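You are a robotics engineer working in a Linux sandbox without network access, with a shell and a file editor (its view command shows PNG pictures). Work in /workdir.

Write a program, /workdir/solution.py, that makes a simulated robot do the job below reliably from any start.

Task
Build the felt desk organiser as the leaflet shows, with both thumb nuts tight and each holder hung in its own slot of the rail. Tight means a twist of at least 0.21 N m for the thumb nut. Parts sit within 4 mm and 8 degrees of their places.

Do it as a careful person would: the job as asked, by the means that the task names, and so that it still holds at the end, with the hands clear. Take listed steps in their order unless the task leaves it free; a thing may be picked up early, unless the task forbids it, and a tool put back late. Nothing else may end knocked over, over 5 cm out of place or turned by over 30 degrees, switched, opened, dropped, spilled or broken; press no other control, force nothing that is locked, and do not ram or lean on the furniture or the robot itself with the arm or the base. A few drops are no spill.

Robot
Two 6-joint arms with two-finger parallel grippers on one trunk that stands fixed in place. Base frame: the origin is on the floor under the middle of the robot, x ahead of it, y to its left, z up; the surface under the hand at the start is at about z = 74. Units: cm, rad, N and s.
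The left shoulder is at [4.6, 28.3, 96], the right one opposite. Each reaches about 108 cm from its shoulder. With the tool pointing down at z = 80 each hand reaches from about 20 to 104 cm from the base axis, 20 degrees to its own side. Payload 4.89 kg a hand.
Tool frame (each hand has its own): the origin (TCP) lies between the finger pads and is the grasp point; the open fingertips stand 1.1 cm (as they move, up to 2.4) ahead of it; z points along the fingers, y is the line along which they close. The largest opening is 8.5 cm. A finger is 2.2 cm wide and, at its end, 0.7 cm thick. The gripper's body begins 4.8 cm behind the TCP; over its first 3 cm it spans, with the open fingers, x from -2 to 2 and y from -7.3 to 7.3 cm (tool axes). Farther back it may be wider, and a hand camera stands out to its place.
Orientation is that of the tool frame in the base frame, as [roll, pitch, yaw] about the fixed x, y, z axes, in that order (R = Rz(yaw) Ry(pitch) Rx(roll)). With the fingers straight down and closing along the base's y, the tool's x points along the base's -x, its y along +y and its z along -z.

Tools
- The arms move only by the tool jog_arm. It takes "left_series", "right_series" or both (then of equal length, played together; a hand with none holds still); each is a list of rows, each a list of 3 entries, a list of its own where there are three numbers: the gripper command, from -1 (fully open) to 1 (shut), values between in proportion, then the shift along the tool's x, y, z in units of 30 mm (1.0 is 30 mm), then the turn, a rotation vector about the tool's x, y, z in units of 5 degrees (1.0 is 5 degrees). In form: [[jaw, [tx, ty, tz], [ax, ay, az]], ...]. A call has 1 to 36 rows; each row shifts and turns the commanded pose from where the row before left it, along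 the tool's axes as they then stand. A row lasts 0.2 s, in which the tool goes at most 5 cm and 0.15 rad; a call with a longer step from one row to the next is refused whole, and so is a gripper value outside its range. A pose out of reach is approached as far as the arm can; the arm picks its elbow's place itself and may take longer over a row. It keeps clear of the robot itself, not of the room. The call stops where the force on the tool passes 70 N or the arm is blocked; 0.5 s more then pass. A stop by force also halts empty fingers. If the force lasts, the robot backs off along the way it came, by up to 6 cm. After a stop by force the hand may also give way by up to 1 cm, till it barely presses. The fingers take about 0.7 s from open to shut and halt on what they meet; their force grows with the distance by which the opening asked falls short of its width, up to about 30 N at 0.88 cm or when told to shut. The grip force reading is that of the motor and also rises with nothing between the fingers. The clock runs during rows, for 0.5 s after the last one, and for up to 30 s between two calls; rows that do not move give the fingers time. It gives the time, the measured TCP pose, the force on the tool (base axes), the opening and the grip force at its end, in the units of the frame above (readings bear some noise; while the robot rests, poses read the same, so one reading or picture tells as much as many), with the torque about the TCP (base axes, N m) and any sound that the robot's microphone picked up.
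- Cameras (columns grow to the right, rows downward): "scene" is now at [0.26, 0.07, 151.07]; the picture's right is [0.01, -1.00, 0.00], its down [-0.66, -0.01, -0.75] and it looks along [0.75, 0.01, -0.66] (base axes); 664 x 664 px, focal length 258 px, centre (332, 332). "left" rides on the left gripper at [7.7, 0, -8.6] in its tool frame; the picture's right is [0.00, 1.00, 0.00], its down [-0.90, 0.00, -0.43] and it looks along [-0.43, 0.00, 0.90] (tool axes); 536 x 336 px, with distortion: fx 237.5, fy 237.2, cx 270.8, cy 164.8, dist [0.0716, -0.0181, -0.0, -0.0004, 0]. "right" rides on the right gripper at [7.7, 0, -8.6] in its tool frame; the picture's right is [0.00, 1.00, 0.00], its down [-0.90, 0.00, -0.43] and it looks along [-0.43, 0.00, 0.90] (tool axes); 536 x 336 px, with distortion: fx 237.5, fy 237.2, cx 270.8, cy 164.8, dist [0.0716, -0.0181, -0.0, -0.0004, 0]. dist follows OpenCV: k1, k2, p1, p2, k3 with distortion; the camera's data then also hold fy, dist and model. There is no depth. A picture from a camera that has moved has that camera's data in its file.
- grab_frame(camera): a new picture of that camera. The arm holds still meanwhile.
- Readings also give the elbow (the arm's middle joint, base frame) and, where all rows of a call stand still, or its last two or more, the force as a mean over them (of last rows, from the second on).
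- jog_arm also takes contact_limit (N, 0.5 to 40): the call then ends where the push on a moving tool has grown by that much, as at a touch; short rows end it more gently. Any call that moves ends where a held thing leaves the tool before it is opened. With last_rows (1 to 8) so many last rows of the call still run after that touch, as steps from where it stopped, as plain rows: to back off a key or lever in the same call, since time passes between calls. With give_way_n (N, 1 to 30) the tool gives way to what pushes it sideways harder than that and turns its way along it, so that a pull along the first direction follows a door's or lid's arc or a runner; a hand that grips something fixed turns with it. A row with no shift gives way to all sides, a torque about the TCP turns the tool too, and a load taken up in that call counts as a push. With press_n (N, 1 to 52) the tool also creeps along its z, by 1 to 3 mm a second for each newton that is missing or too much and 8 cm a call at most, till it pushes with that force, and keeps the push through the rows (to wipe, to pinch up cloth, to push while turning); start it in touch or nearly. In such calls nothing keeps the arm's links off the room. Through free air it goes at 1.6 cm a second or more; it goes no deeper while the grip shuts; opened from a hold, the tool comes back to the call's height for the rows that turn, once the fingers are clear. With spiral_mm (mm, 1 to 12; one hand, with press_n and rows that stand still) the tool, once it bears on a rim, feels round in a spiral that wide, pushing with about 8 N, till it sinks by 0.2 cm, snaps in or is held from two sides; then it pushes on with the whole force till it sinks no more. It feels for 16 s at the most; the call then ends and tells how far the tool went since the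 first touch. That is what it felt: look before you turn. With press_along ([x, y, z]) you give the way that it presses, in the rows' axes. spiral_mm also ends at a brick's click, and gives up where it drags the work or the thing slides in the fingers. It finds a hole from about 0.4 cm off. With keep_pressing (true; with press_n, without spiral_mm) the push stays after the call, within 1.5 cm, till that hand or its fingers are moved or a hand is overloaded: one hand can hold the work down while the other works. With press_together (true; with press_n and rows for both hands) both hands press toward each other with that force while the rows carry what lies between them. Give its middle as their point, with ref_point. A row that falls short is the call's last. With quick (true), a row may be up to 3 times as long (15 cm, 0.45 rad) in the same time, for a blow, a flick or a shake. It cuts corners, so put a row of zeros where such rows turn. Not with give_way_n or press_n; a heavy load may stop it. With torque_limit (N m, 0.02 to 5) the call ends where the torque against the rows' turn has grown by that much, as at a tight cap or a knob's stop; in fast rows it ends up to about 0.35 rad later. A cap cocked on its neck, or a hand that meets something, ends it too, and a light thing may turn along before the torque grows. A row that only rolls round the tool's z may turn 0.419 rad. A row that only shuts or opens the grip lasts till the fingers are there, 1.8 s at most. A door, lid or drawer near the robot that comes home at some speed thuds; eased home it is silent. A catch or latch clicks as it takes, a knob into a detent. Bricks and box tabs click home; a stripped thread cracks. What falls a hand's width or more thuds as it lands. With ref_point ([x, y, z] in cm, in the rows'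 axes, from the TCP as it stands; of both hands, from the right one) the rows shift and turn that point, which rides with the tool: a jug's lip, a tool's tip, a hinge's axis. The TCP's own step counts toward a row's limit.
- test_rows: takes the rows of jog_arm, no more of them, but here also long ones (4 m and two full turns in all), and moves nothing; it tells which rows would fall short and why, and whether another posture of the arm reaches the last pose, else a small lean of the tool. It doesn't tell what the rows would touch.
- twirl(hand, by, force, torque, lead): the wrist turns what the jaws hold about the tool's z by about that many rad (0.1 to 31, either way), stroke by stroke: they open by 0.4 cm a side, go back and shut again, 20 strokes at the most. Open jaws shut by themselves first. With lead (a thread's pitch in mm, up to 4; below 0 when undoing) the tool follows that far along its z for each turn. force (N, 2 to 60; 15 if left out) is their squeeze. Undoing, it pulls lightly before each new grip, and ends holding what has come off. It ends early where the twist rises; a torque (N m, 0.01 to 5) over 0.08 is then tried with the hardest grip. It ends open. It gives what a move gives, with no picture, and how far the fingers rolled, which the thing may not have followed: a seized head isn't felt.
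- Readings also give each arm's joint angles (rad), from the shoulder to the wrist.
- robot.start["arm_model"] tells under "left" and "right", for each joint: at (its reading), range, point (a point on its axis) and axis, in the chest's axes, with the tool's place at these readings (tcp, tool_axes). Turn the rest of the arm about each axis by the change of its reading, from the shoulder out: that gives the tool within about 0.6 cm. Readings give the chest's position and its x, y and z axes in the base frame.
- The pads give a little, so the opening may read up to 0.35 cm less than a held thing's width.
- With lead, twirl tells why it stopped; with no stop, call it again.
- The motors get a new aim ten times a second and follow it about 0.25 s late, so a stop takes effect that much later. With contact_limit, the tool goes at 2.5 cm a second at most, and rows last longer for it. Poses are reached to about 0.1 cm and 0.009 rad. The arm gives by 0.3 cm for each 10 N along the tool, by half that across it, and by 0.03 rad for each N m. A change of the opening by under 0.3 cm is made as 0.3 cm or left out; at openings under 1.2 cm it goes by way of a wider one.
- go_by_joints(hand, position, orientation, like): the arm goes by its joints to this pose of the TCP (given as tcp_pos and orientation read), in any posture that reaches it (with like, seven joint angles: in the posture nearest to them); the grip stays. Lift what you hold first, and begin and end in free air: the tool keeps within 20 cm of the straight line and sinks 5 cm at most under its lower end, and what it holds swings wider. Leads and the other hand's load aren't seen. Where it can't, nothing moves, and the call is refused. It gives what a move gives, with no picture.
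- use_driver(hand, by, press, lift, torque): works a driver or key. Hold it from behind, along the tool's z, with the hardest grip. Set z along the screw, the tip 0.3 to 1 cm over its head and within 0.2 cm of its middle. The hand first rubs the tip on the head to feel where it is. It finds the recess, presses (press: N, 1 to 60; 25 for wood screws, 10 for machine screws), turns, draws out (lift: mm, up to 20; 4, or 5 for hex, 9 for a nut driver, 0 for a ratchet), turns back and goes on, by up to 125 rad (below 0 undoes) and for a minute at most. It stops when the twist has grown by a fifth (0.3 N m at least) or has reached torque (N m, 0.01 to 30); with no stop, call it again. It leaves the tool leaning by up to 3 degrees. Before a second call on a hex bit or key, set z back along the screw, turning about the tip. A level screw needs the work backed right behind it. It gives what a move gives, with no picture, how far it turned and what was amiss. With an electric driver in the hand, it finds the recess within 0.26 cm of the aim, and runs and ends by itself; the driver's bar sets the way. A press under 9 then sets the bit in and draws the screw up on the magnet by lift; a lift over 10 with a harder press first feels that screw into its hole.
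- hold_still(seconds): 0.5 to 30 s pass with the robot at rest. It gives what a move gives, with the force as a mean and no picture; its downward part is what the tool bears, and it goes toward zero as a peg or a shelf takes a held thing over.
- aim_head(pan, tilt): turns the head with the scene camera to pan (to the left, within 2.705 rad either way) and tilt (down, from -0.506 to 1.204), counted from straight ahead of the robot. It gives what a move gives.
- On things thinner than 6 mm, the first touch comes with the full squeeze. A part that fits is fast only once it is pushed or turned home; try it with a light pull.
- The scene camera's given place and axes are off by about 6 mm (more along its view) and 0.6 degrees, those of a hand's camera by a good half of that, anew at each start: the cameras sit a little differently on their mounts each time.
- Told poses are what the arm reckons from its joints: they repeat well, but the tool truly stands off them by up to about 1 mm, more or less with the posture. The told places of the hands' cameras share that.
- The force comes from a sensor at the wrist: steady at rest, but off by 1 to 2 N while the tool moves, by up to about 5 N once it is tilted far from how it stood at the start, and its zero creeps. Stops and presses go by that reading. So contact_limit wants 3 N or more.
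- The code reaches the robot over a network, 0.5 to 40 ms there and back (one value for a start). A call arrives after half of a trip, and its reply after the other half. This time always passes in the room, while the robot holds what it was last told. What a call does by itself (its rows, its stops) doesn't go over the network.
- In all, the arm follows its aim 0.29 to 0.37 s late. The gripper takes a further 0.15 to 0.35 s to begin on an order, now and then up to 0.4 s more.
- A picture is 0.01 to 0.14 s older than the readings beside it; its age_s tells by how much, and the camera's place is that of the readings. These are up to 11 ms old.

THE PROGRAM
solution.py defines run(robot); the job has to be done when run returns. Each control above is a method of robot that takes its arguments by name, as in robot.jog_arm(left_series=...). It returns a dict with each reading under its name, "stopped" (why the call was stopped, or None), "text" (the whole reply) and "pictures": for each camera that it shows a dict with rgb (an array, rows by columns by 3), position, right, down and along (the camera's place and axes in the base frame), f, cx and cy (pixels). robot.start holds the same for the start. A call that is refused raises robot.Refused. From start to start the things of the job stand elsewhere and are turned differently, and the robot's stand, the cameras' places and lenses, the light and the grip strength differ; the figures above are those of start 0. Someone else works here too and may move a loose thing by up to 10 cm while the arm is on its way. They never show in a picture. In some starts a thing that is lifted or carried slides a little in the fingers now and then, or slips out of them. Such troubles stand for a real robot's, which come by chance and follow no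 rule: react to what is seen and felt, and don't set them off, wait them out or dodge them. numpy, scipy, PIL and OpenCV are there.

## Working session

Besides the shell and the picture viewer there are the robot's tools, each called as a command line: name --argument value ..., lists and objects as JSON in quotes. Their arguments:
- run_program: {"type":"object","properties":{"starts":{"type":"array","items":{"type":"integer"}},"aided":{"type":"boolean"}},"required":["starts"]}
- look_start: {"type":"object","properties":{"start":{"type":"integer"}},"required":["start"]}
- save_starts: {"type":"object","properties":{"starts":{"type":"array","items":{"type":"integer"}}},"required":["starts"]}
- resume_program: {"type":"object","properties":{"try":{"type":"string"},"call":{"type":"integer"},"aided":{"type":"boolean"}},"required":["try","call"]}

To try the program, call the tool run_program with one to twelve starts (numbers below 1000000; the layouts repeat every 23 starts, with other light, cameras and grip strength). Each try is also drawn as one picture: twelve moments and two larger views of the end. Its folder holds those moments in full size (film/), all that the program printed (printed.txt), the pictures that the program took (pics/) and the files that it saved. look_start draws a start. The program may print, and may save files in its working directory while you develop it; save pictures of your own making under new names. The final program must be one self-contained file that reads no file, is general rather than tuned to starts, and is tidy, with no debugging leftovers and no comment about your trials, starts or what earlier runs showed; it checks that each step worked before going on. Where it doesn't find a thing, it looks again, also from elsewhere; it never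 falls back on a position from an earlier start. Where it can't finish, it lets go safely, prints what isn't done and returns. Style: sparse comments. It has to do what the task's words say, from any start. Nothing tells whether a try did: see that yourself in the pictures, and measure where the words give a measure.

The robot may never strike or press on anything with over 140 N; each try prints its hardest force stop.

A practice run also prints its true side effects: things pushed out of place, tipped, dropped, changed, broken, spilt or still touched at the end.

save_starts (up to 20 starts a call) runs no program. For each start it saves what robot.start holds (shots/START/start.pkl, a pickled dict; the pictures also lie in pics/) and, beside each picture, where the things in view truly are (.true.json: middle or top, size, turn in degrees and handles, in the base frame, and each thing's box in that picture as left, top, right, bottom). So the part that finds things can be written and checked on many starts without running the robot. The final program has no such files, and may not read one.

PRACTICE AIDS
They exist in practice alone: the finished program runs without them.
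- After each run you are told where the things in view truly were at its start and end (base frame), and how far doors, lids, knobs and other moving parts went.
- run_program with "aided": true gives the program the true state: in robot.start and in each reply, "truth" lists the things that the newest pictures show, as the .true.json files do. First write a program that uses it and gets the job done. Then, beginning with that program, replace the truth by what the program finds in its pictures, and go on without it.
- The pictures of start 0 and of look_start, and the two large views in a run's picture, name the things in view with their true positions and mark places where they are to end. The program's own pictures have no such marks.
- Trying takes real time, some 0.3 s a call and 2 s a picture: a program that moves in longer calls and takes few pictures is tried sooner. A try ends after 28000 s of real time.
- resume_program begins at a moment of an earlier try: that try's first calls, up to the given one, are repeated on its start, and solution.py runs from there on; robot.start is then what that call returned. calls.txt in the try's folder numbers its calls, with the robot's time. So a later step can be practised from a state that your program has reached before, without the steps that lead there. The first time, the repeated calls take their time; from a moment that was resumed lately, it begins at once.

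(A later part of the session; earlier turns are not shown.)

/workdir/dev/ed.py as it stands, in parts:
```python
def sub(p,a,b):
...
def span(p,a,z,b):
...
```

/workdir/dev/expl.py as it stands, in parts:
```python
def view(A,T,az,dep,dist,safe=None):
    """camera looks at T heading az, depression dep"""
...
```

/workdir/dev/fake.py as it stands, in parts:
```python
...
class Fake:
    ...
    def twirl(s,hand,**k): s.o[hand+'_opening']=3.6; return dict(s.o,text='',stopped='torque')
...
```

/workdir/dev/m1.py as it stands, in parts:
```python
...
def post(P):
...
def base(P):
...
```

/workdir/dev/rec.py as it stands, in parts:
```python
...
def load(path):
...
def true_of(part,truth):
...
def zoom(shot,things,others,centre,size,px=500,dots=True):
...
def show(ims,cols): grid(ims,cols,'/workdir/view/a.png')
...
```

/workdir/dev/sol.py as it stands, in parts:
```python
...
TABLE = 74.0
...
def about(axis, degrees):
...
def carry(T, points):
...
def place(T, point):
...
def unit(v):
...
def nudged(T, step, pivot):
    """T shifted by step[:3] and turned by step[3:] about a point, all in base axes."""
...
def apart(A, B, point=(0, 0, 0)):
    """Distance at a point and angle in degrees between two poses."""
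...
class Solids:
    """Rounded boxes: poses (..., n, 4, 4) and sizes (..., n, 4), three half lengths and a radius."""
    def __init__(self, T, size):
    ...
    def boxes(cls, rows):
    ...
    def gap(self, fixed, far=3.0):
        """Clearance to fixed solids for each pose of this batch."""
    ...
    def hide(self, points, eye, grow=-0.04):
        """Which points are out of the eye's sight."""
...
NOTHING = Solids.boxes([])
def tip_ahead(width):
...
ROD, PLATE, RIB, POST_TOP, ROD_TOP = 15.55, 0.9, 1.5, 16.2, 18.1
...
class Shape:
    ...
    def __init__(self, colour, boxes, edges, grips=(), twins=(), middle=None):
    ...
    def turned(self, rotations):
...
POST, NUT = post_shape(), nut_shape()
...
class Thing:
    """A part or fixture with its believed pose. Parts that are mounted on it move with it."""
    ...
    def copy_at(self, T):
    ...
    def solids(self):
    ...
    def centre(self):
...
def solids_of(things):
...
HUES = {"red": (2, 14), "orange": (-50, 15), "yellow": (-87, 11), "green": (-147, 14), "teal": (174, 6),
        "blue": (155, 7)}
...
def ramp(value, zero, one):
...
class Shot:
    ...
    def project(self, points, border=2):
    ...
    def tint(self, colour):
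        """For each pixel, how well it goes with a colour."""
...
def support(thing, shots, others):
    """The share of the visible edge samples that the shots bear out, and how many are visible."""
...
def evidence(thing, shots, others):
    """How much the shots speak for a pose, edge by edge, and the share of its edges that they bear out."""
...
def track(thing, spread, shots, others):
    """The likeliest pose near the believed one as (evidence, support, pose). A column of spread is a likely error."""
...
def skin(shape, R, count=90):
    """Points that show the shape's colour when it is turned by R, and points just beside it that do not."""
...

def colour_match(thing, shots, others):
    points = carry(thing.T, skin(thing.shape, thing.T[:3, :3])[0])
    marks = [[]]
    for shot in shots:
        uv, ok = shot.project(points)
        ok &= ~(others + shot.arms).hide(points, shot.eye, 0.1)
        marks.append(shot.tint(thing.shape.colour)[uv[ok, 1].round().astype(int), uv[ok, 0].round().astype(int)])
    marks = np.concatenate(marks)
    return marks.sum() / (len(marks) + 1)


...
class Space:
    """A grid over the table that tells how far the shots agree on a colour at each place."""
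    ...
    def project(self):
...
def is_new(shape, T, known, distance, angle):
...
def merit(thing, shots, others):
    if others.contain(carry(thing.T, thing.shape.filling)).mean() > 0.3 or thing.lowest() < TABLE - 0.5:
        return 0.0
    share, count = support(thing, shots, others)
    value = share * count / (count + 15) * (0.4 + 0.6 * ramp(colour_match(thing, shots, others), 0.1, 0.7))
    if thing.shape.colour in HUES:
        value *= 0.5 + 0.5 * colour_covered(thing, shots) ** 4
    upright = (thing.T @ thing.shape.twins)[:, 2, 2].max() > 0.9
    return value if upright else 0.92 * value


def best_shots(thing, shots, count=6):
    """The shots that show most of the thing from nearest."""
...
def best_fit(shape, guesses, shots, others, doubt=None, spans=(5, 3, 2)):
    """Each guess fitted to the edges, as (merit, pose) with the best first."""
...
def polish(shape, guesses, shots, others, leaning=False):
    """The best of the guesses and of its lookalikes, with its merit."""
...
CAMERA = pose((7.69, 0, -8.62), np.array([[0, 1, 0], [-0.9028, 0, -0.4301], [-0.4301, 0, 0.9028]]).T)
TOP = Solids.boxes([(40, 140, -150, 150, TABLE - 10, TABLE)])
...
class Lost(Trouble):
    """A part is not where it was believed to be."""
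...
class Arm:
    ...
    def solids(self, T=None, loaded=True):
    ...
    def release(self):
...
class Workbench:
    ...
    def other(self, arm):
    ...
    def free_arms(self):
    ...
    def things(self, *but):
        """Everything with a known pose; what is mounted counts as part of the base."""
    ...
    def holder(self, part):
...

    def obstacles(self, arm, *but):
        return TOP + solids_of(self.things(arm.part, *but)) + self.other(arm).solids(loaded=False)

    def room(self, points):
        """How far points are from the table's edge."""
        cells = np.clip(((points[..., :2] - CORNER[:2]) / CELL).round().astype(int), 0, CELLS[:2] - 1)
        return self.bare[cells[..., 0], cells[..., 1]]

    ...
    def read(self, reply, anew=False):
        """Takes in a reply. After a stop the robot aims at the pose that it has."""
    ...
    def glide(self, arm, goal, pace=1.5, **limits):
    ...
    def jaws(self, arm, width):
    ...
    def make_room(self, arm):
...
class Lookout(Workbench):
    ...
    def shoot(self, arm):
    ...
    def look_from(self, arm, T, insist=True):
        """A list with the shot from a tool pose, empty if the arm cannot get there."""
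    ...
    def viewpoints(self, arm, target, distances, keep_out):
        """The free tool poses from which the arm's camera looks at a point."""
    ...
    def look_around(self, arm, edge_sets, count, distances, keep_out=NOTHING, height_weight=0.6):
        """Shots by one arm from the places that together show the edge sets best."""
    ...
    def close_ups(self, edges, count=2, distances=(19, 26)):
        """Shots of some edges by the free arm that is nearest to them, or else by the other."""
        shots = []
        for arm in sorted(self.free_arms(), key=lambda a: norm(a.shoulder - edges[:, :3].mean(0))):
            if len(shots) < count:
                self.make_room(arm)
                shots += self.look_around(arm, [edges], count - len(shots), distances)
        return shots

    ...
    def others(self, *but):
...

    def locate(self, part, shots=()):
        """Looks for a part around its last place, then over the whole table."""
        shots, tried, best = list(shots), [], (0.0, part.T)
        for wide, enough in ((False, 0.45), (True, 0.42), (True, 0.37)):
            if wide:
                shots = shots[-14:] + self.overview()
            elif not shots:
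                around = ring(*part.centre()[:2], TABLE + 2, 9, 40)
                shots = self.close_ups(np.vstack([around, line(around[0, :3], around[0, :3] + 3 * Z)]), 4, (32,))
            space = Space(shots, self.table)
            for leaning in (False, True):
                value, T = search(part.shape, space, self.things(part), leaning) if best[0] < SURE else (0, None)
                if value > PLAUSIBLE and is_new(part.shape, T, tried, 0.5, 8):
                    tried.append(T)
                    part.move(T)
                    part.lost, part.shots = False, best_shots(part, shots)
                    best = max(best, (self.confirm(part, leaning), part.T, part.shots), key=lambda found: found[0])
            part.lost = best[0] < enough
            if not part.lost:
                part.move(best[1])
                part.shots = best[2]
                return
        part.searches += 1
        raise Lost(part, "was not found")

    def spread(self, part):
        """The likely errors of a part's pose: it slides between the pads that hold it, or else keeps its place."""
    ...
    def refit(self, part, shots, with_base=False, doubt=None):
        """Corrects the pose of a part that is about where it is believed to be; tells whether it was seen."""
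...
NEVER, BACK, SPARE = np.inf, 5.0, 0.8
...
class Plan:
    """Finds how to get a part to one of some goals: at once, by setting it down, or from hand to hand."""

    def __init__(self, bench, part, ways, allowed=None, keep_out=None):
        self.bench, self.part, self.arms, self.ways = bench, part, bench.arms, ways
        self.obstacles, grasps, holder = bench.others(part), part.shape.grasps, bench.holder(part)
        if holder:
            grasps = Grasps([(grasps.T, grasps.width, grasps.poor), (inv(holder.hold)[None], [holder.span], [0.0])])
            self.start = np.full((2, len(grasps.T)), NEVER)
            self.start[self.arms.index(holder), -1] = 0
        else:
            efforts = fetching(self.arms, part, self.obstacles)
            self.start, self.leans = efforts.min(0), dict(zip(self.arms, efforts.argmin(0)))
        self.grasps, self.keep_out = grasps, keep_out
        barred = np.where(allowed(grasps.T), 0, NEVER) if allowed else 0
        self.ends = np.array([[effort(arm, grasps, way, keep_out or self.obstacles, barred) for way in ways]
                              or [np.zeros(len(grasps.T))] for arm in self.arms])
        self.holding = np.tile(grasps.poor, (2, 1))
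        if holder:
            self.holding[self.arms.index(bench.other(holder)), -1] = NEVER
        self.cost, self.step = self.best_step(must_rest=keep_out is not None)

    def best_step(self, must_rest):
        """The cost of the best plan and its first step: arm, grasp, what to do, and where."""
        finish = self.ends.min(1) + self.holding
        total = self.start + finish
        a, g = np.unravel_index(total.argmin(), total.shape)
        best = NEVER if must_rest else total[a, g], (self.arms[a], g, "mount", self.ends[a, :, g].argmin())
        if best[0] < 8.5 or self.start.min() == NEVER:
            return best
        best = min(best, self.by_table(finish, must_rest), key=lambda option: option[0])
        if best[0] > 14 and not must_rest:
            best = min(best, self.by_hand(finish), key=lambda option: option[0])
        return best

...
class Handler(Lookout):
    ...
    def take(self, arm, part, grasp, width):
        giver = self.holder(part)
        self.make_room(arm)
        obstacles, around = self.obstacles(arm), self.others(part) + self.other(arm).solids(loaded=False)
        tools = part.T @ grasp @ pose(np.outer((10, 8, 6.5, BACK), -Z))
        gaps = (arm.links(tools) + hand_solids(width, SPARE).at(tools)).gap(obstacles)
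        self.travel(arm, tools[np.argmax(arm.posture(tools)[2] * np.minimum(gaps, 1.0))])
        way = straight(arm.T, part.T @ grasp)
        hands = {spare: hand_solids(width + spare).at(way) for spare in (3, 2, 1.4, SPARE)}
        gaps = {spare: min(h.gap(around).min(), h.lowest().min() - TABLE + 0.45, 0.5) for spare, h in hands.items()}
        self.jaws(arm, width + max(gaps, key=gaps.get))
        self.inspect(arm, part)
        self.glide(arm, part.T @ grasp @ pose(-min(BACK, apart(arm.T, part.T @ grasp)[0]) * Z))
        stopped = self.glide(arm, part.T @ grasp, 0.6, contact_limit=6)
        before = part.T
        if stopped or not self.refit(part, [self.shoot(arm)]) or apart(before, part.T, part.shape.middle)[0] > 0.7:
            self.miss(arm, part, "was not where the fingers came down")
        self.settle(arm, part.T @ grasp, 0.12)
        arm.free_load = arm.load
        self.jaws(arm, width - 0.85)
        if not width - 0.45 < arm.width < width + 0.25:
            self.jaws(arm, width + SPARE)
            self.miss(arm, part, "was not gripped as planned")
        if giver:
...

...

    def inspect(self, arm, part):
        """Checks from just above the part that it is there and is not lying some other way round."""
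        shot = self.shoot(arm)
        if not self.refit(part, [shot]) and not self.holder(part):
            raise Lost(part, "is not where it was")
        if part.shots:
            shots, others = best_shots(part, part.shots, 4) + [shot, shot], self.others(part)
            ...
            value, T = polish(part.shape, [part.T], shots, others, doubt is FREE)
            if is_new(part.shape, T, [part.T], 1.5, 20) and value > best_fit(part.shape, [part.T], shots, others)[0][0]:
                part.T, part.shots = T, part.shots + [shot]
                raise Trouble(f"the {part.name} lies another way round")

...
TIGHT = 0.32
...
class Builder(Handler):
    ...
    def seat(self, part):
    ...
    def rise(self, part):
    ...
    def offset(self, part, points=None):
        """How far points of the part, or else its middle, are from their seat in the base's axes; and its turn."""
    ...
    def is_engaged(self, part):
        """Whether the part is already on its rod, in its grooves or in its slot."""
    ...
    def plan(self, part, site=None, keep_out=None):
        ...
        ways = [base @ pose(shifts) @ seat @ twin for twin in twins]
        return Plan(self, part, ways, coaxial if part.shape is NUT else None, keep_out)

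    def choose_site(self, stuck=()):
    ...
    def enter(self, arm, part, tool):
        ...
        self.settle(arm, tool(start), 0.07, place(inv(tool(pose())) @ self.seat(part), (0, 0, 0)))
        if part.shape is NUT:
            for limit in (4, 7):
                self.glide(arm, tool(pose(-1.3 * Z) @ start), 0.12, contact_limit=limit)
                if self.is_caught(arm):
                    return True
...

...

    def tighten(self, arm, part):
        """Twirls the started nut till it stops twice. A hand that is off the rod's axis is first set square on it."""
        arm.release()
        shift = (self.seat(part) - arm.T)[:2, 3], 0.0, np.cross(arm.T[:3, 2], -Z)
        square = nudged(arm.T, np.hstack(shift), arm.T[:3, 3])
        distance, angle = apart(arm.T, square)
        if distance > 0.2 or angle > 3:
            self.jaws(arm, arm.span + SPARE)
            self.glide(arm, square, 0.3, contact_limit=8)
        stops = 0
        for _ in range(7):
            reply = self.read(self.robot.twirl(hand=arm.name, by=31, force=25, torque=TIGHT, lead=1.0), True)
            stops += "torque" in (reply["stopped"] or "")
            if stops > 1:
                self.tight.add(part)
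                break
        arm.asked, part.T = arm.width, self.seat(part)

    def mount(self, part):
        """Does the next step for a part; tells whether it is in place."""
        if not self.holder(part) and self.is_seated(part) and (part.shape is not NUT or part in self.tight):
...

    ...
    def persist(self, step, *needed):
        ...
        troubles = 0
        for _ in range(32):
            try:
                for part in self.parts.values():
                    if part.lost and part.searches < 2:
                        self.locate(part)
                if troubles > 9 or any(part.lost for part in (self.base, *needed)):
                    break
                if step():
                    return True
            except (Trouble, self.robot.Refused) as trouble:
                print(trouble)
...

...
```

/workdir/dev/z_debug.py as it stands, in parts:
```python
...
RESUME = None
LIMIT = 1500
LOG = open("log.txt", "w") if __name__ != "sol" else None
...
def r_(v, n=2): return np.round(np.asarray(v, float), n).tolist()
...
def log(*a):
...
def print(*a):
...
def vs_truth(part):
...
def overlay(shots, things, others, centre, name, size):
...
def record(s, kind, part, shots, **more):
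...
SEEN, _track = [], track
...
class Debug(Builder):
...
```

```bash
cd /workdir/dev; export OMP_NUM_THREADS=1 OPENBLAS_NUM_THREADS=1; cat > nb.py <<'E'
from rec import *
import glob,sys
def marks_of(thing, shots, others):
    points = carry(thing.T, skin(thing.shape, thing.T[:3, :3])[0])
    marks = [[]]
    for shot in shots:
        uv, ok = shot.project(points)
        ok &= ~(others + shot.arms).hide(points, shot.eye, 0.1)
        marks.append(shot.tint(thing.shape.colour)[uv[ok, 1].round().astype(int), uv[ok, 0].round().astype(int)])
    return np.concatenate(marks)
rows=[]
for run in sys.argv[2:]:
    for f in sorted(glob.glob(f'/workdir/runs/{run}/refit_*.pkl')+glob.glob(f'/workdir/runs/{run}/confirm_*.pkl'),key=lambda f:f[-8:]):
        st=pickle.load(open(f,'rb'))
        if 'refit' in f and len(st['shots'])!=1 or not st['truth']: continue
        try: b,part,shots,st=load(f)
        except Exception as e: continue
        if 'confirm' in f: shots=shots[:6] if st['n']>60 else shots[:2]
        for p in b.things(part):
            if p in b.fixtures or b.holder(p) or p.shape.colour not in HUES: continue
            t,e=true_of(p,st['truth'])
            m=marks_of(p,shots,b.others(p))
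            if len(m)<8: continue
            d=min(norm(s.eye-p.centre()) for s in shots)
            rows.append((run,f[-16:],p.name,len(shots),len(m),m.mean(),d,norm(e),norm(p.centre()[:2]-part.centre()[:2])))
pickle.dump(rows,open(sys.argv[1],'wb'))
E
L=$(cd ../runs; ls -d 032_* 031_* 030_* 029_* 028_* 2>/dev/null); A=$(echo "$L" | awk 'NR%2==0'); B=$(echo "$L" | awk 'NR%2==1')
(timeout 550 python nb.py nb1.pkl $A & timeout 550 python nb.py nb2.pkl $B; wait)
python - <<E
import pickle,numpy as np
np.set_printoptions(suppress=True)
rows=pickle.load(open('nb1.pkl','rb'))+pickle.load(open('nb2.pkl','rb'))
print(len(rows))
bad=[r for r in rows if r[7]>0.8 and not r[0].endswith('69')]
print('moved',len(bad))
for r in bad: print(r[:5],np.round(r[5:],2))
print('low')
for r in sorted([r for r in rows if not r[7]>0.8 and r[4]>=15],key=lambda r:r[5])[:25]: print(r[:5],np.round(r[5:],2))
E
```

```text
721
moved 2
('029_start54', '4/refit_0371.pkl', 'cable hook', 1, 29) [ 0.97 26.18  2.59 10.8 ]
('029_start54', 'confirm_0439.pkl', 'cable hook', 6, 11) [ 0.36 35.82  2.59 49.66]
low
('029_start60', '0/refit_0206.pkl', 'narrow panel', 1, 18) [ 0.33 13.58  0.15  4.47]
('032_start87', '7/refit_0171.pkl', 'narrow panel', 1, 24) [ 0.34 15.98  0.12  4.48]
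('032_start69', '9/refit_0223.pkl', 'narrow panel', 1, 21) [ 0.35 15.49  0.11  4.48]
('032_start89', '9/refit_0198.pkl', 'narrow panel', 1, 21) [ 0.41 15.34  0.11  4.5 ]
('029_start52', '2/refit_0161.pkl', 'narrow panel', 1, 26) [ 0.47 14.89  0.16  4.51]
('029_start63', '3/refit_0229.pkl', 'narrow panel', 1, 19) [ 0.47 13.86  0.1   4.44]
('029_start59', '9/refit_0207.pkl', 'narrow panel', 1, 26) [ 0.49 13.71  0.11  4.53]
('032_start74', '4/refit_0186.pkl', 'narrow panel', 1, 26) [ 0.5  13.79  0.05  4.41]
('029_start54', '4/refit_0200.pkl', 'narrow panel', 1, 29) [ 0.51 13.78  0.11  4.51]
('029_start48', '8/refit_0181.pkl', 'narrow panel', 1, 29) [ 0.53 14.53  0.04  4.49]
('032_start73', '3/refit_0214.pkl', 'narrow panel', 1, 18) [ 0.53 14.07  0.14  4.47]
('029_start63', '3/refit_0226.pkl', 'narrow panel', 1, 42) [ 0.54 22.41  0.1   4.45]
('032_start69', '9/refit_0220.pkl', 'narrow panel', 1, 46) [ 0.54 24.42  0.11  4.55]
('032_start88', '8/refit_0214.pkl', 'narrow panel', 1, 26) [ 0.55 13.78  0.1   4.48]
('032_start81', '1/refit_0143.pkl', 'narrow panel', 1, 34) [ 0.56 16.46  0.23  4.46]
('032_start89', '9/refit_0195.pkl', 'narrow panel', 1, 53) [ 0.57 24.42  0.11  4.51]
('032_start88', '8/refit_0211.pkl', 'narrow panel', 1, 44) [ 0.57 22.4   0.1   4.5 ]
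('029_start62', '2/refit_0229.pkl', 'narrow panel', 1, 26) [ 0.59 13.5   0.05  4.49]
('032_start91', '1/refit_0213.pkl', 'narrow panel', 1, 27) [ 0.62 13.62  0.09  4.44]
('029_start59', '9/refit_0204.pkl', 'narrow panel', 1, 48) [ 0.62 22.23  0.11  4.52]
('029_start60', '0/refit_0203.pkl', 'narrow panel', 1, 40) [ 0.62 22.34  0.15  4.54]
('032_start70', '0/refit_0198.pkl', 'narrow panel', 1, 27) [ 0.63 13.98  0.05  4.51]
('032_start81', '1/refit_0140.pkl', 'narrow panel', 1, 45) [ 0.64 25.11  0.23  4.54]
('032_start91', '1/refit_0133.pkl', 'pen cup', 1, 90) [ 0.65 28.44  0.07  9.11]
('032_start74', '4/refit_0183.pkl', 'narrow panel', 1, 44) [ 0.65 22.43  0.05  4.49]
```

```bash
cd /workdir/dev; export OMP_NUM_THREADS=1 OPENBLAS_NUM_THREADS=1; cat > t1.py <<'E'
from rec import *
b,part,shots,st=load('032_start69/confirm_0163.pkl')
b.parts['pen cup'].lost=True
allshots=list(shots)
ims=[]
for n in (167,171,175,179,183,186):
    b2,p2,sh,st2=load(f'032_start69/refit_{n:04d}.pkl')
    b2.parts['pen cup'].lost=False
    oth=b2.others(p2)
    T=p2.T
    flip=T@POST.turned([about(X,180)])[0]
    use=best_shots(p2,allshots,4)+sh+sh
    print(n,'axis',T[:3,2].round(2),[ (round(v,3),(U[:3,2]@T[:3,2]).round(1)) for G in (T,flip) for v,U in best_fit(POST,[G],use,oth)], 'alone',[round(v,3) for G in (T,flip) for v,U in best_fit(POST,[G],sh,oth)])
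    for k in range(2):
        v,U=polish(POST,[T],use,oth,False); print('   polish',round(v,3),(U[:3,2]@T[:3,2]).round(1),(U[:3,0]@T[:3,0]).round(1))
    ims.append(zoom(sh[0],[p2],oth,place(T,(0,0,14)),4,400))
    allshots+=sh
show(ims,3)
print([ (t['name'],t['centre'],t['yaw'],t['tilt']) for t in pickle.load(open('/workdir/runs/032_start69/refit_0741.pkl','rb'))['truth'] if 'post' in t['name']])
E
timeout 300 python t1.py
```

```text
167 axis [-0.26 -0.97 -0.  ] [(np.float64(0.62), np.float64(1.0)), (np.float64(0.622), np.float64(-1.0))] alone [np.float64(0.596), np.float64(0.577)]
   polish 0.624 1.0 1.0
   polish 0.622 -1.0 1.0
171 axis [0.26 0.97 0.  ] [(np.float64(0.637), np.float64(1.0)), (np.float64(0.637), np.float64(-1.0))] alone [np.float64(0.603), np.float64(0.603)]
   polish 0.637 1.0 1.0
   polish 0.637 1.0 1.0
175 axis [-0.26 -0.97 -0.  ] [(np.float64(0.634), np.float64(1.0)), (np.float64(0.621), np.float64(-1.0))] alone [np.float64(0.591), np.float64(0.509)]
   polish 0.638 -1.0 1.0
   polish 0.636 -1.0 1.0
179 axis [0.26 0.97 0.  ] [(np.float64(0.656), np.float64(1.0)), (np.float64(0.677), np.float64(-1.0))] alone [np.float64(0.576), np.float64(0.573)]
   polish 0.683 -1.0 1.0
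   polish 0.682 -1.0 1.0
183 axis [-0.26 -0.97 -0.  ] [(np.float64(0.676), np.float64(1.0)), (np.float64(0.632), np.float64(-1.0))] alone [np.float64(0.575), np.float64(0.501)]
   polish 0.678 1.0 1.0
   polish 0.678 1.0 1.0
186 axis [-0.26 -0.97  0.  ] [(np.float64(0.68), np.float64(1.0)), (np.float64(0.653), np.float64(-1.0))] alone [np.float64(0.459), np.float64(0.441)]
   polish 0.68 1.0 1.0
   polish 0.68 1.0 1.0
[('grooved post', [81.7, 13.6, 82.5], -95.0, 0), ('grooved post', [79.5, -16.5, 82.5], 84.0, 0)]
```

View /workdir/view/a.png

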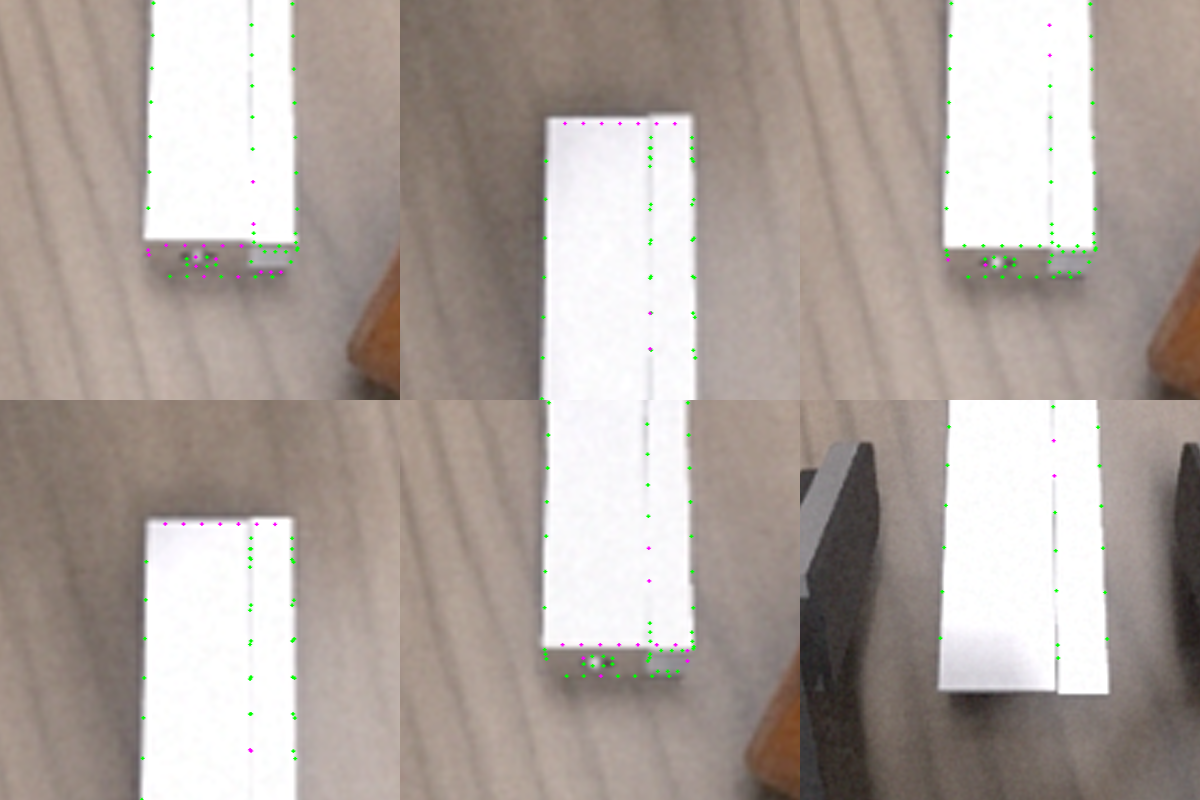

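```bash
cd /workdir/runs; for r in $(grep -l "post slipped" */printed.txt | cut -d/ -f1); do echo "$r: $(grep -E 'post' $r/printed.txt | cut -c1-60 | tr '\n' ';' | cut -c1-260)"; python - <<E
import glob,pickle
fs=sorted(glob.glob('$r/refit_*.pkl'))
for f in fs[::-1]:
    t=[(t['centre'][2],t['tilt']) for t in pickle.load(open(f,'rb'))['truth'] or [] if 'post' in t['name']]
    if len(t)==2: print('    ',f[-8:-4],t); break
print('    confirms',[ (f[-8:-4]) for f in sorted(glob.glob('$r/confirm_*.pkl')) if 'post' in pickle.load(open(f,'rb'))['part']])
E
done 2>&1 | tail -70; ls | wc -l
```

```text
021_start35: 130 the second post slipped out of the right hand;
     0854 [(82.5, 0), (82.5, 0)]
    confirms ['0151']
029_start47: 141 the first post slipped out of the right hand;
     0776 [(82.5, 0), (82.5, 0)]
    confirms ['0160']
032_start69: 144 the second post slipped out of the right hand;167 the second post lies another way round;171 the second post lies another way round;175 the second post lies another way round;179 the second post lies another way round;
     0741 [(82.5, 0), (82.5, 0)]
    confirms ['0163']
78
```

```bash
cd /workdir/dev; export OMP_NUM_THREADS=1 OPENBLAS_NUM_THREADS=1; cat > t1.py <<'E'
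from rec import *
ims=[]
for f in ('021_start35/confirm_0151.pkl','029_start47/confirm_0160.pkl','032_start69/confirm_0163.pkl'):
    b,part,shots,st=load(f)
    if '69' in f: b.parts['pen cup'].lost=True
    oth=b.others(part); T=part.T
    flip=T@POST.turned([about(X,180)])[0]
    print(f,'axis',T[:3,2].round(2),part.centre().round(1),len(shots),[round(float(v),3) for G in (T,flip) for v,U in best_fit(POST,[G],shots[:6],oth)])
    for s in shots[:6]:
        print('   ',[ (round(float(unit(s.eye-place(T,z*Z))@T[:3,2]),2),round(float(norm(s.eye-place(T,z*Z))))) for z in (0,15.3)],[round(float(evidence(Thing('',POST,G),[s],oth)[0]),2) for G in (T,flip)])
    for z,sg in ((0,-1),(15.3,1)):
        s=max(shots,key=lambda s: sg*unit(s.eye-place(T,z*Z))@T[:3,2]/norm(s.eye-place(T,z*Z)))
        ims.append(zoom(s,[part],oth,place(T,z*Z),2.5,400,False))
show(ims,2)
E
timeout 300 python t1.py
```

```text
021_start35/confirm_0151.pkl axis [ 0. -0.  1.] [82.3  3.4 82.6] 6 [0.761, 0.661]
    [(1.0, 26), (0.99, 11)] [13.7, 7.34]
    [(0.63, 23), (-0.03, 18)] [15.54, 15.16]
    [(0.93, 32), (0.78, 19)] [17.5, 11.44]
    [(0.59, 33), (0.15, 27)] [10.86, 10.47]
    [(0.9, 33), (0.71, 20)] [22.75, 19.55]
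    [(0.93, 32), (0.77, 19)] [29.6, 22.54]
029_start47/confirm_0160.pkl axis [-0. -0.  1.] [ 71.9 -22.7  82.6] 6 [0.701, 0.604]
    [(1.0, 27), (0.99, 12)] [11.5, 7.35]
    [(0.66, 24), (0.02, 18)] [8.75, 8.94]
    [(0.99, 34), (0.98, 19)] [14.17, 10.03]
    [(0.77, 34), (0.45, 24)] [17.87, 13.29]
    [(0.9, 34), (0.72, 21)] [21.73, 15.06]
    [(0.62, 33), (0.2, 26)] [11.52, 11.43]
032_start69/confirm_0163.pkl axis [-0.26 -0.97 -0.  ] [ 75.9 -35.1  75.1] 6 [0.645, 0.64]
    [(0.25, 20), (-0.47, 22)] [11.38, 11.64]
    [(0.72, 23), (0.09, 16)] [15.75, 14.22]
    [(-0.0, 33), (-0.42, 37)] [6.96, 6.93]
    [(0.2, 33), (-0.26, 34)] [13.32, 13.32]
    [(0.66, 32), (0.24, 25)] [15.96, 13.68]
    [(-0.18, 34), (-0.54, 39)] [11.43, 11.29]
```

View /workdir/view/a.png

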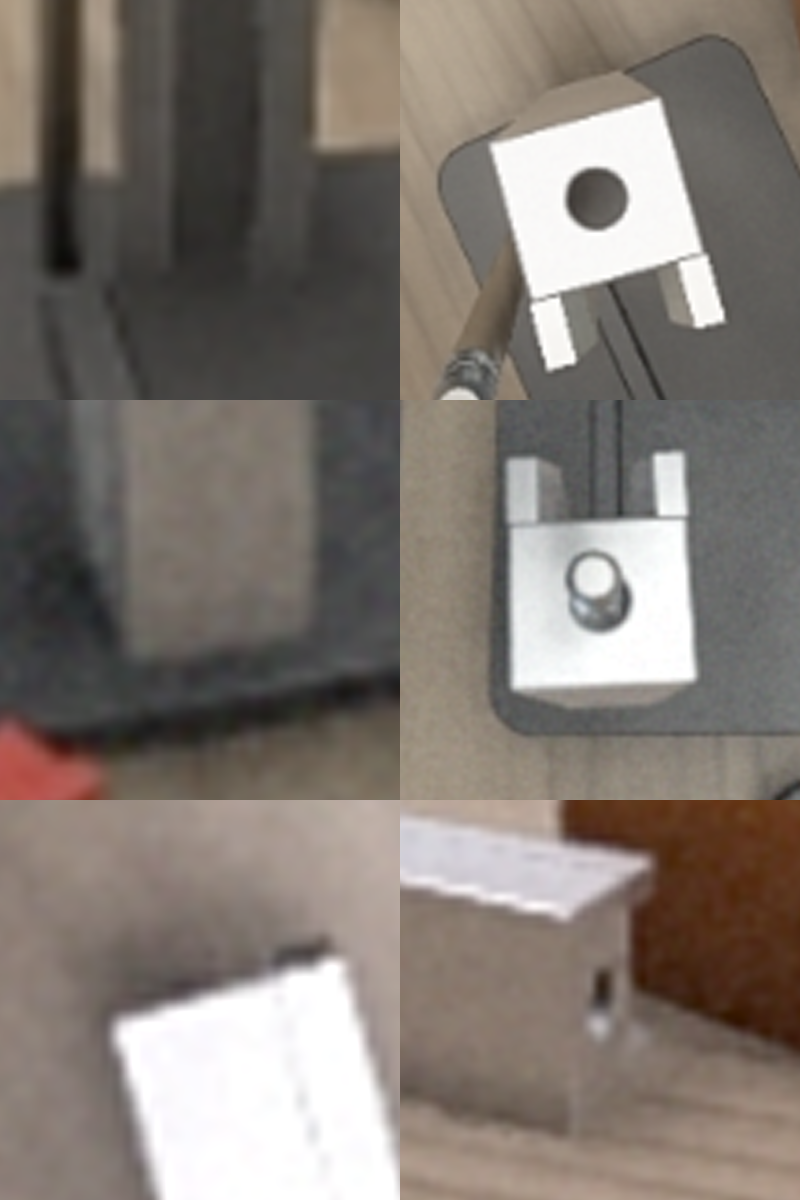

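```bash
cd /workdir/dev; cp -r src src_1800; cat ed.py; cat build.sh dbg.sh; python - <<'E'
from ed import *
# colour marks
sub('c_','''def colour_match(thing, shots, others):
    points''','''def colour_marks(thing, shots, others):
    """For each visible point on the thing's surface, how well the shots show its colour there."""
    points''')
sub('c_','''    marks = np.concatenate(marks)
    return marks.sum() / (len(marks) + 1)
''','''    return np.concatenate(marks)
''')
sub('c_','''    share, count = support(thing, shots, others)
    value = share * count / (count + 15) * (0.4 + 0.6 * ramp(colour_match(thing, shots, others), 0.1, 0.7))
''','''    (share, count), marks = support(thing, shots, others), colour_marks(thing, shots, others)
    value = share * count / (count + 15) * (0.4 + 0.6 * ramp(marks.sum() / (len(marks) + 1), 0.1, 0.7))
''')
# haze
sub('d_','''    def obstacles(self, arm, *but):
        return TOP + solids_of(self.things(arm.part, *but)) + self.other(arm).solids(loaded=False)
''','''    def sought(self):
        return [part for part in self.parts.values() if part.lost and part.searches < 2]

    def obstacles(self, arm):
        """What the arm must stay clear of. A lost part may be anywhere on the table around its last place."""
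        spots = [part.centre() for part in self.sought() if part.T is not None]
        haze = Solids.boxes([(x - 13, x + 13, y - 13, y + 13, TABLE, TABLE + 6) for x, y, _ in spots])
        frame = [self.base] if self.base.lost and self.base.T is not None else []
        return TOP + haze + solids_of(self.things(arm.part) + frame) + self.other(arm).solids(loaded=False)
''')
sub('e_','''    def locate(self, part, shots=()):
        """Looks for a part around its last place, then over the whole table."""''','''    def strays(self, part, shots):
        """The other loose parts whose colour the shots miss where they are believed to be."""
        loose = [t for t in self.things(part) if t.shape.colour in HUES and not self.holder(t)]
        found = [(t, colour_marks(t, shots, self.others(t))) for t in loose]
        return [t for t, marks in found if len(marks) > 25 and marks.mean() < 0.22]

    def tell_ends(self, post):
        """A post's ends differ only in the hole and in the groove's mouth, so they are looked at end on."""
        shots, blockers = [], self.others(post)
        for end in carry(post.T, np.outer((0, POST_TOP - PLATE), Z)):
            views = []
            for arm in self.free_arms():
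                for tool in self.viewpoints(arm, end, (15, 19, 24), NOTHING):
                    eye = place(tool, CAMERA[:3, 3])
                    facing = unit(eye - end) @ unit(end - post.centre())
                    if facing > 0.5 and not blockers.hide(end[None], eye, 0.5)[0]:
                        views.append((facing / norm(eye - end), arm, tool))
            for _, arm, tool in sorted(views, key=lambda view: -view[0])[:12:2]:
                self.make_room(arm)
                shot = self.look_from(arm, tool, False)
                shots += shot
                if shot:
                    break
        if shots:
            ways = [post.copy_at(T) for T in post.T @ POST.turned([EYE, about(X, 180)])]
            fits = [track(way, self.spread(way), shots, blockers) for way in ways]
            post.T, post.shots = max(fits, key=lambda fit: fit[0])[2], shots

    def locate(self, part, shots=()):
        """Looks for a part around its last place, then over the whole table. Its fall may have moved others."""''')
sub('e_','''            space = Space(shots, self.table)
            for leaning''','''            for stray in self.strays(part, shots):
                stray.lost = True
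            space = Space(shots, self.table)
            for leaning''')
sub('e_','''                part.shots = best[2]
                return
''','''                part.shots = best[2]
                if part.shape is POST:
                    self.tell_ends(part)
                return
''')
sub('f_','''        if stopped or not self.refit(part, [self.shoot(arm)]) or apart(before, part.T, part.shape.middle)[0] > 0.7:
''','''        if stopped or self.is_missing(part, self.shoot(arm)) or apart(before, part.T, part.shape.middle)[0] > 0.7:
''')
sub('f_','''    def inspect(self, arm, part):
        """Checks from just above the part that it is there and is not lying some other way round."""
        shot = self.shoot(arm)
        if not self.refit(part, [shot]) and not self.holder(part):
            raise Lost(part, "is not where it was")
''','''    def is_missing(self, part, shot):
        """Whether a shot fails to show the part, though nothing should hide it."""
        return not self.refit(part, [shot]) and support(part, [shot], self.others(part))[1] > 12

    def inspect(self, arm, part):
        """Checks from just above the part that it and its neighbours are there, and lie as believed."""
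        shot = self.shoot(arm)
        if self.is_missing(part, shot) and not self.holder(part):
            raise Lost(part, "is not where it was")
        for stray in self.strays(part, [shot]):
            raise Lost(stray, "is not where it was")
''')
sub('f_','''            if is_new(part.shape, T, [part.T], 1.5, 20) and value > best_fit(part.shape, [part.T], shots, others)[0][0]:
''','''            believed = best_fit(part.shape, [part.T], shots, others)[0][0]
            if is_new(part.shape, T, [part.T], 1.5, 20) and value > believed + 0.01:
''')
# engaged nut: mount only
sub('f_','''    def __init__(self, bench, part, ways, allowed=None, keep_out=None):''','''    def __init__(self, bench, part, ways, allowed=None, keep_out=None, at_once=False):''')
sub('f_','''        self.cost, self.step = self.best_step(must_rest=keep_out is not None)

    def best_step(self, must_rest):''','''        self.cost, self.step = self.best_step(keep_out is not None, at_once)

    def best_step(self, must_rest, at_once):''')
sub('f_','''        if best[0] < 8.5 or self.start.min() == NEVER:''','''        if at_once or best[0] < 8.5 or self.start.min() == NEVER:''')
sub('g_','''        return Plan(self, part, ways, coaxial if part.shape is NUT else None, keep_out)
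''','''        if part.shape is NUT:
            return Plan(self, part, ways, coaxial, keep_out, self.is_engaged(part))
        return Plan(self, part, ways, None, keep_out)
''')
span('g_','''    def tighten(self, arm, part):''','''    def mount(self, part):''','''    def tighten(self, arm, part):
        """Twirls the started nut till it stops twice. A hand that is not deep and square on it is first set so."""
        arm.release()
        height = np.clip(self.offset(part)[0][2], 0, self.rise(part)) + 0.3 + tip_ahead(arm.span)
        shift = place(self.seat(part), height * Z) - arm.T[:3, 3]
        square = nudged(arm.T, np.r_[shift, np.cross(arm.T[:3, 2], -Z)], arm.T[:3, 3])
        if norm(shift[:2]) > 0.2 or shift[2] < -0.35 or apart(arm.T, square)[1] > 3:
            self.jaws(arm, arm.span + SPARE)
            self.glide(arm, square, 0.3, contact_limit=8)
        stops = ""
        for _ in range(7):
            reply = self.read(self.robot.twirl(hand=arm.name, by=31, force=25, torque=TIGHT, lead=1.0), True)
            stops += reply["stopped"] or ""
            if stops.count("torque") > 1:
                self.tight.add(part)
            if part in self.tight or "nothing" in stops:
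                break
        arm.asked, part.T = arm.width, self.seat(part)

''')
sub('g_','''        for _ in range(32):
            try:
                for part in self.parts.values():
                    if part.lost and part.searches < 2:
                        self.locate(part)
                if troubles > 9 or any(part.lost for part in (self.base, *needed)):
                    break
                if step():
                    return True
''','''        for part in needed:
            part.searches = min(part.searches, 1)
        for _ in range(44):
            try:
                if self.sought():
                    self.locate(self.sought()[0])
                elif troubles > 9 or any(part.lost for part in (self.base, *needed)):
                    break
                elif step():
                    return True
''')
E
grep -n "obstacles(" src/*.py *.py | grep -v "^sol.py" | cut -c1-170; grep -n "colour_match" *.py src/* | cut -c1-100; sh build.sh
```

```text
def sub(p,a,b):
    import glob
    p=glob.glob('/workdir/dev/src/'+p+'*')[0]; s=open(p).read(); assert s.count(a)==1,(p,s.count(a),a); open(p,'w').write(s.replace(a,b))
def span(p,a,z,b):
    import glob
    p=glob.glob('/workdir/dev/src/'+p+'*')[0]; s=open(p).read(); assert s.count(a)==1,(p,s.count(a),a); i=s.index(a); j=s.index(z,i) if z else len(s); open(p,'w').write(s[:i]+b+s[j:])
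#!/bin/sh
cat /workdir/dev/src/[a-y]_*.py > /workdir/dev/sol.py
#!/bin/sh
# dbg.sh [state.pkl] : development build into solution.py
sh /workdir/dev/build.sh; cat /workdir/dev/sol.py /workdir/dev/z_debug.py > /workdir/solution.py
[ -n "$1" ] && sed -i "s|^RESUME = None|RESUME = '/workdir/runs/$1'|" /workdir/solution.py
python -m py_compile /workdir/solution.py
src/d_motion.py:199:    def obstacles(self, arm):
src/d_motion.py:265:        for legs in islice(arm.routes(goal, self.obstacles(arm), self.hazard), tries):
src/e_looking.py:41:        if arm.asked < 8 and (arm.links(arm.T) + hand_solids(8.5).at(arm.T)).gap(self.obstacles(arm)) > 1:
src/e_looking.py:57:        return tools[(arm.links(tools) + hand_solids(8.5).at(tools)).gap(self.obstacles(arm) + keep_out) > 2.2]
src/f_handling.py:183:        obstacles, around = self.obstacles(arm), self.others(part) + self.other(arm).solids(loaded=False)
src/f_handling.py:243:        obstacles, heights = self.obstacles(arm), np.arange(0, 24, 0.5)
sol.py:743:def colour_match(thing, shots, others):
sol.py:918:    value = share * count / (count + 15) * (0.4 + 0.6 * ramp(colour_match(thing, shots, o
```

```bash
cd /workdir/dev; python - <<'E'
from ed import *
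span('d_','''    def obstacles(self, arm):''','''    def room(self''','''    def haze(self):
        """The space just over the table in which the parts that are sought may lie."""
        spots = [part.centre() for part in self.sought() if part.T is not None]
        return Solids.boxes([(x - 13, x + 13, y - 13, y + 13, TABLE, TABLE + 6) for x, y, _ in spots])

    def obstacles(self, arm):
        frame = [self.base] if self.base.lost and self.base.T is not None else []
        haze = self.haze() if arm.solids().gap(self.haze()) > 0.8 else NOTHING
        return TOP + haze + solids_of(self.things(arm.part) + frame) + self.other(arm).solids(loaded=False)

''')
sub('e_','''shots += self.look_around(arm, [edges], count - len(shots), distances)''','''shots += self.look_around(arm, [edges], count - len(shots), distances, self.haze())''')
sub('e_','''self.viewpoints(arm, end, (15, 19, 24), NOTHING)''','''self.viewpoints(arm, end, (15, 19, 24), self.haze())''')
E
cat >> z_debug.py <<'E'
_te = Debug.tell_ends
def _tell(s, post):
    T0 = post.T; SEEN.clear(); _te(s, post); log("tell_ends", len(post.shots), r_(SEEN), "flipped" if T0[:3,2] @ post.T[:3,2] < 0 else "kept", vs_truth(post))
    record(s, "ends", post, post.shots[:2], T0=T0)
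    for z in (0, 15.3): overlay(post.shots[:2], [post], s.others(post), place(post.T, z * Z), f"ends{z:.0f}", 3)
Debug.tell_ends = _tell
E
ls ../runs/032_start69/st_01*; sed -n 142,146p ../runs/032_start69/calls.txt; sh dbg.sh 032_start69/st_0134.pkl; cat fake.py | head -80
```

```text
../runs/032_start69/st_0131.pkl
../runs/032_start69/st_0163.pkl
../runs/032_start69/st_0167.pkl
../runs/032_start69/st_0171.pkl
../runs/032_start69/st_0175.pkl
../runs/032_start69/st_0179.pkl
142 252.3 s jog_arm
143 252.5 s test_rows
144 256.4 s jog_arm
145 257.9 s jog_arm
146 257.9 s test_rows
"""kinematic fake robot; vision replaced by truth"""
from data import *
import sol, traceback
class Refused(Exception): pass
class Fake:
    Refused=Refused
    def __init__(s,k):
        s.start=pickle.load(open(f'/workdir/shots/{k%23}/start.pkl','rb')); s.o=dict(s.start,stopped=None); s.calls=0; s.t=0; s.pics=0; s.b=None; s.worst=9; s.len=0; s.trace=[]; s.risk={}
        s.T={n:pose(s.o[n+'_tcp_pos'],Rotation.from_euler('xyz',s.o[n+'_orientation']).as_matrix()) for n in('left','right')}
    def jog_arm(s,left_series=None,right_series=None,**k):
        s.calls+=1
        for n,rows in(('left',left_series),('right',right_series)):
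            if not rows: continue
            assert len(rows)<=36
            arm=getattr(s.b,n); path=[]
            for j,t,a in rows:
                assert -1<=j<=1 and norm(t)*3<=5.0 and norm(a)*np.radians(5)<=.15,(j,t,a)
                s.T[n]=s.T[n]@pose(np.array(t)*3,rot(np.radians(a)*5)); path.append(s.T[n])
            st,ro,ok=arm.posture(np.array(path))
            if arm.part:
                P=np.array([arm.T]+path)@arm.hold; c=place(P,arm.part.shape.middle); ds=norm(np.diff(c,axis=0),axis=1); h=np.maximum(arm.part.shape.solids.at(P[1:]).lowest()-TABLE,0)
                room=np.minimum(s.b.room(c[1:]),100-c[1:,0]); r=(ds*np.exp(-room/(1.5+(.45 if arm.part.shape is NUT else .25)*h))).sum()
                s.len+=ds.sum(); s.trace.append((arm.part.name,c,h)); s.risk[arm.part.name]=s.risk.get(arm.part.name,0)+r
            if st.max()>81.3 or abs(ro).max()>3.04: print('   !!unreachable',n,st.max().round(1),abs(ro).max().round(2),[f.name for f in traceback.extract_stack()[-6:-2]])
            w=(1-j)*4.25
            s.o[n+'_opening']=w if w>=s.o[n+'_opening'] and not arm.part else max(w,s.stop(arm,w))
            s.o[n+'_tcp_pos']=s.T[n][:3,3]; s.o[n+'_orientation']=Rotation.from_matrix(s.T[n][:3,:3]).as_euler('xyz')
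        s.t+=.2*len(left_series or right_series)+.5
        s.o['stopped']=None; return dict(s.o)
    def stop(s,arm,w):
        if arm.part: return arm.span
        f=[f.name for f in traceback.extract_stack()]
        return (.56 if w==0 and 'drag' in f else s.b.want if 'take' in f and w<s.b.want else 0)
    def twirl(s,hand,**k): s.o[hand+'_opening']=3.6; return dict(s.o,text='',stopped='torque')
    def test_rows(s,**k): return {'text':'every row is in reach'}
    def hold_still(s,**k): s.t+=1; return dict(s.o)
class FB(Builder):
    def __init__(s,r,k):
        r.b=s; s.k=k; super().__init__(r); s.steps=[]
    def shoot(s,arm): s.robot.pics+=1; return None
    def refit(s,part,shots,wb=False,doubt=None):
        if wb and doubt is not None: part.T=s.seat(part)
        return True
    def close_ups(s,*a,**k): return [] if os.environ.get('FAST') else super().close_ups(*a,**k)
    def watch(s,arm,part,n,*a):
        if os.environ.get('FAST'): return []
        r=super().watch(arm,part,n,*a)
        if len(r)<=n: s.steps.append(f'VIEWS{len(r)-1}/{n}')
        return r
    def is_caught(s,arm): return True
    def inspect(s,*a): s.robot.pics+=1
    def take(s,arm,part,grasp,width): s.want=width; return super().take(arm,part,grasp,width)
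    def set_down(s,arm,T):
        part=arm.part; super().set_down(arm,T)
    def verify(s,part): part.T=s.seat(part); s.robot.pics+=2
    def advance(s,plan):
        if plan.step: 
            arm,g,act,wh=plan.step; T=(plan.part.T@plan.grasps.T[g])
            s.steps.append(f'{plan.part.name.split()[-1]}:{arm.name[0]}{"" if act=="mount" else act.split()[0].upper()}{plan.cost:.1f}')
        return super().advance(plan)
    def drag(s,site):
        s.steps.append(f'DRAG{s.base.T[:2,3].round().tolist()}->{site[:2,3].round().tolist()},{apart(site,s.base.T)[1]:.0f}'); super().drag(site)
    def survey(s):
        s.fixtures=[Thing('unseen',UNSEEN,pose())]
        n=len(s.overview()); 
        if n<12: print('  only',n,'views')
        tr=truth(s.k)
        if s.k==3: tr['rail']=nudged(tr['rail'],np.array([0,0,.5,0,.035,0]),tr['rail'][:3,3])
        for n,p in s.parts.items(): p.T=tr[n]; p.lost=False
        s.fixtures=[Thing('leaflet',LEAFLET,pose((max(107,s.base.T[0,3]+9),s.base.T[1,3],74),about(Z,-90)@about(X,-27)))]
        s.table=np.zeros(CELLS[:2],np.uint8); x0=min(p.centre()[0] for p in s.parts.values())-4
        s.table[int((x0-54)*2):,:int((s.parts['wide panel'].centre()[1]+8+72)*2)]=1
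        class Sp:
            seen=np.full(CELLS,5)
            def ground(q,c): return np.ones(CELLS[:2])
        s.note_fixtures(Sp())
        if os.path.exists(f'/workdir/dev/real/{s.k}.pkl'):
            st=pickle.load(open(f'/workdir/dev/real/{s.k}.pkl','rb')); s.table,s.bare=st['table'],st['bare']
            s.fixtures=[Thing(n,{"leaflet":LEAFLET,"peg holder":PEG_HOLDER,"slotted holder":SLOTTED_HOLDER}.get(n) or fixture_shape(b),T) for n,T,b in st['fixtures']]
            if s.k==3: s.parts['rail'].T=st['parts']['rail']
```

```bash
cd /workdir/dev; export OMP_NUM_THREADS=1 OPENBLAS_NUM_THREADS=1; python - <<'E'
from rec import *
st=pickle.load(open('/workdir/runs/032_start69/refit_0140.pkl','rb'))
T,_=st['parts']['second post']; T=T.copy(); T[:3,3]=(76.8,-24,85)
st['parts']['second post']=(T,True); st.pop('shots')
a=list(st['arms'][1]); a[2]=1.35; st['arms'][1]=tuple(a)
pickle.dump(st,open('/workdir/runs/032_start69/x_0144.pkl','wb'))
E
sed -i 's/^LIMIT = 1500/LIMIT = 1500/' z_debug.py; sh dbg.sh 032_start69/x_0144.pkl; sed -i 's/^LIMIT = 1500/LIMIT = 110/' ../solution.py
```

```text
(no output)
```

resume_program --try "032_start69" --call 144 --aided true

```text
start 69: the program ran to its end; ended at 422 s after 111 calls; force stops 0; side effects: none; picture: runs/033_start69/film.png
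truly, at the start (base frame, cm): organiser base middle [88.2, -3.3, 83.0], turned -99.0 degrees; grooved post middle [94.9, -28.8, 83.4], turned -97.0 degrees; grooved post middle [94.1, -35.3, 83.4], turned -97.0 degrees; wide felt panel middle [87.8, 37.0, 78.4], turned 3.0 degrees; narrow felt panel middle [88.0, 32.6, 77.3], turned 3.0 degrees; slotted rail middle [88.2, 27.7, 76.0], turned 3.0 degrees; top bar middle [78.8, 20.4, 74.5], turned 0.0 degrees; pen cup middle [77.5, -34.7, 77.7], turned -103.0 degrees; clip dish middle [70.0, 12.1, 75.6], turned 168.0 degrees; marker pocket middle [67.9, -16.9, 76.7], turned 174.0 degrees; cable hook middle [69.3, 3.2, 76.5], turned -14.0 degrees; thumb nut middle [63.9, -31.2, 74.8], turned 176.0 degrees; thumb nut middle [73.2, -5.2, 74.8], turned 82.0 degrees; slotted holder middle [88.0, 32.6, 75.1], turned -87.0 degrees
truly, at the end (base frame, cm): organiser base middle [78.8, -1.3, 83.0], turned -94.0 degrees; grooved post middle [81.8, 13.6, 82.5], turned -94.0 degrees; grooved post middle [79.4, -16.5, 82.5], turned 85.0 degrees; wide felt panel middle [87.8, 37.0, 78.4], turned 3.0 degrees; narrow felt panel middle [88.0, 32.6, 77.3], turned 3.0 degrees; slotted rail middle [88.2, 27.7, 76.0], turned 3.0 degrees; top bar middle [78.8, 20.4, 74.5], turned 0.0 degrees; pen cup middle [79.1, -44.6, 77.7], turned -44.0 degrees; clip dish middle [70.0, 12.1, 75.6], turned 168.0 degrees; marker pocket middle [67.9, -16.9, 76.7], turned 174.0 degrees; cable hook middle [69.3, 3.2, 76.5], turned -14.0 degrees; thumb nut middle [63.9, -31.2, 74.8], turned 176.0 degrees; thumb nut middle [81.4, -47.5, 74.8], turned 115.0 degrees; slotted holder middle [88.0, 32.6, 75.1], turned -87.0 degrees
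n super().advance(plan)
           ~~~~~~~~~~~~~~~^^^^^^
  File "solution.py", line 1825, in advance
    self.take(arm, part, grasps.T[g] @ LEANS[plan.leans[arm][g]], grasps.width[g])
    ~~~~~~~~~^^^^^^^^^^^^^^^^^^^^^^^^^^^^^^^^^^^^^^^^^^^^^^^^^^^^^^^^^^^^^^^^^^^^^
  File "solution.py", line 1737, in take
    self.jaws(arm, width - 0.85)
    ~~~~~~~~~^^^^^^^^^^^^^^^^^^^
  File "solution.py", line 1252, in jaws
    self.jog({arm: np.array([arm.T, arm.T])})
    ~~~~~~~~^^^^^^^^^^^^^^^^^^^^^^^^^^^^^^^^^
  File "solution.py", line 2380, in jog
    r = super().jog(paths, **k)
  File "solution.py", line 1228, in jog
    reply = self.robot.jog_arm(**{arm.name + "_series": arm.rows(p) for arm, p in pieces.items()}, **limits)
  File "solution.py", line 2317, in call
    if s.n > LIMIT: raise RuntimeError("call limit")
                    ^^^^^^^^^^^^^^^^^^^^^^^^^^^^^^^^
RuntimeError: call limit

calls 111 clock 422 wall 202 cpu 12 MB 219
```

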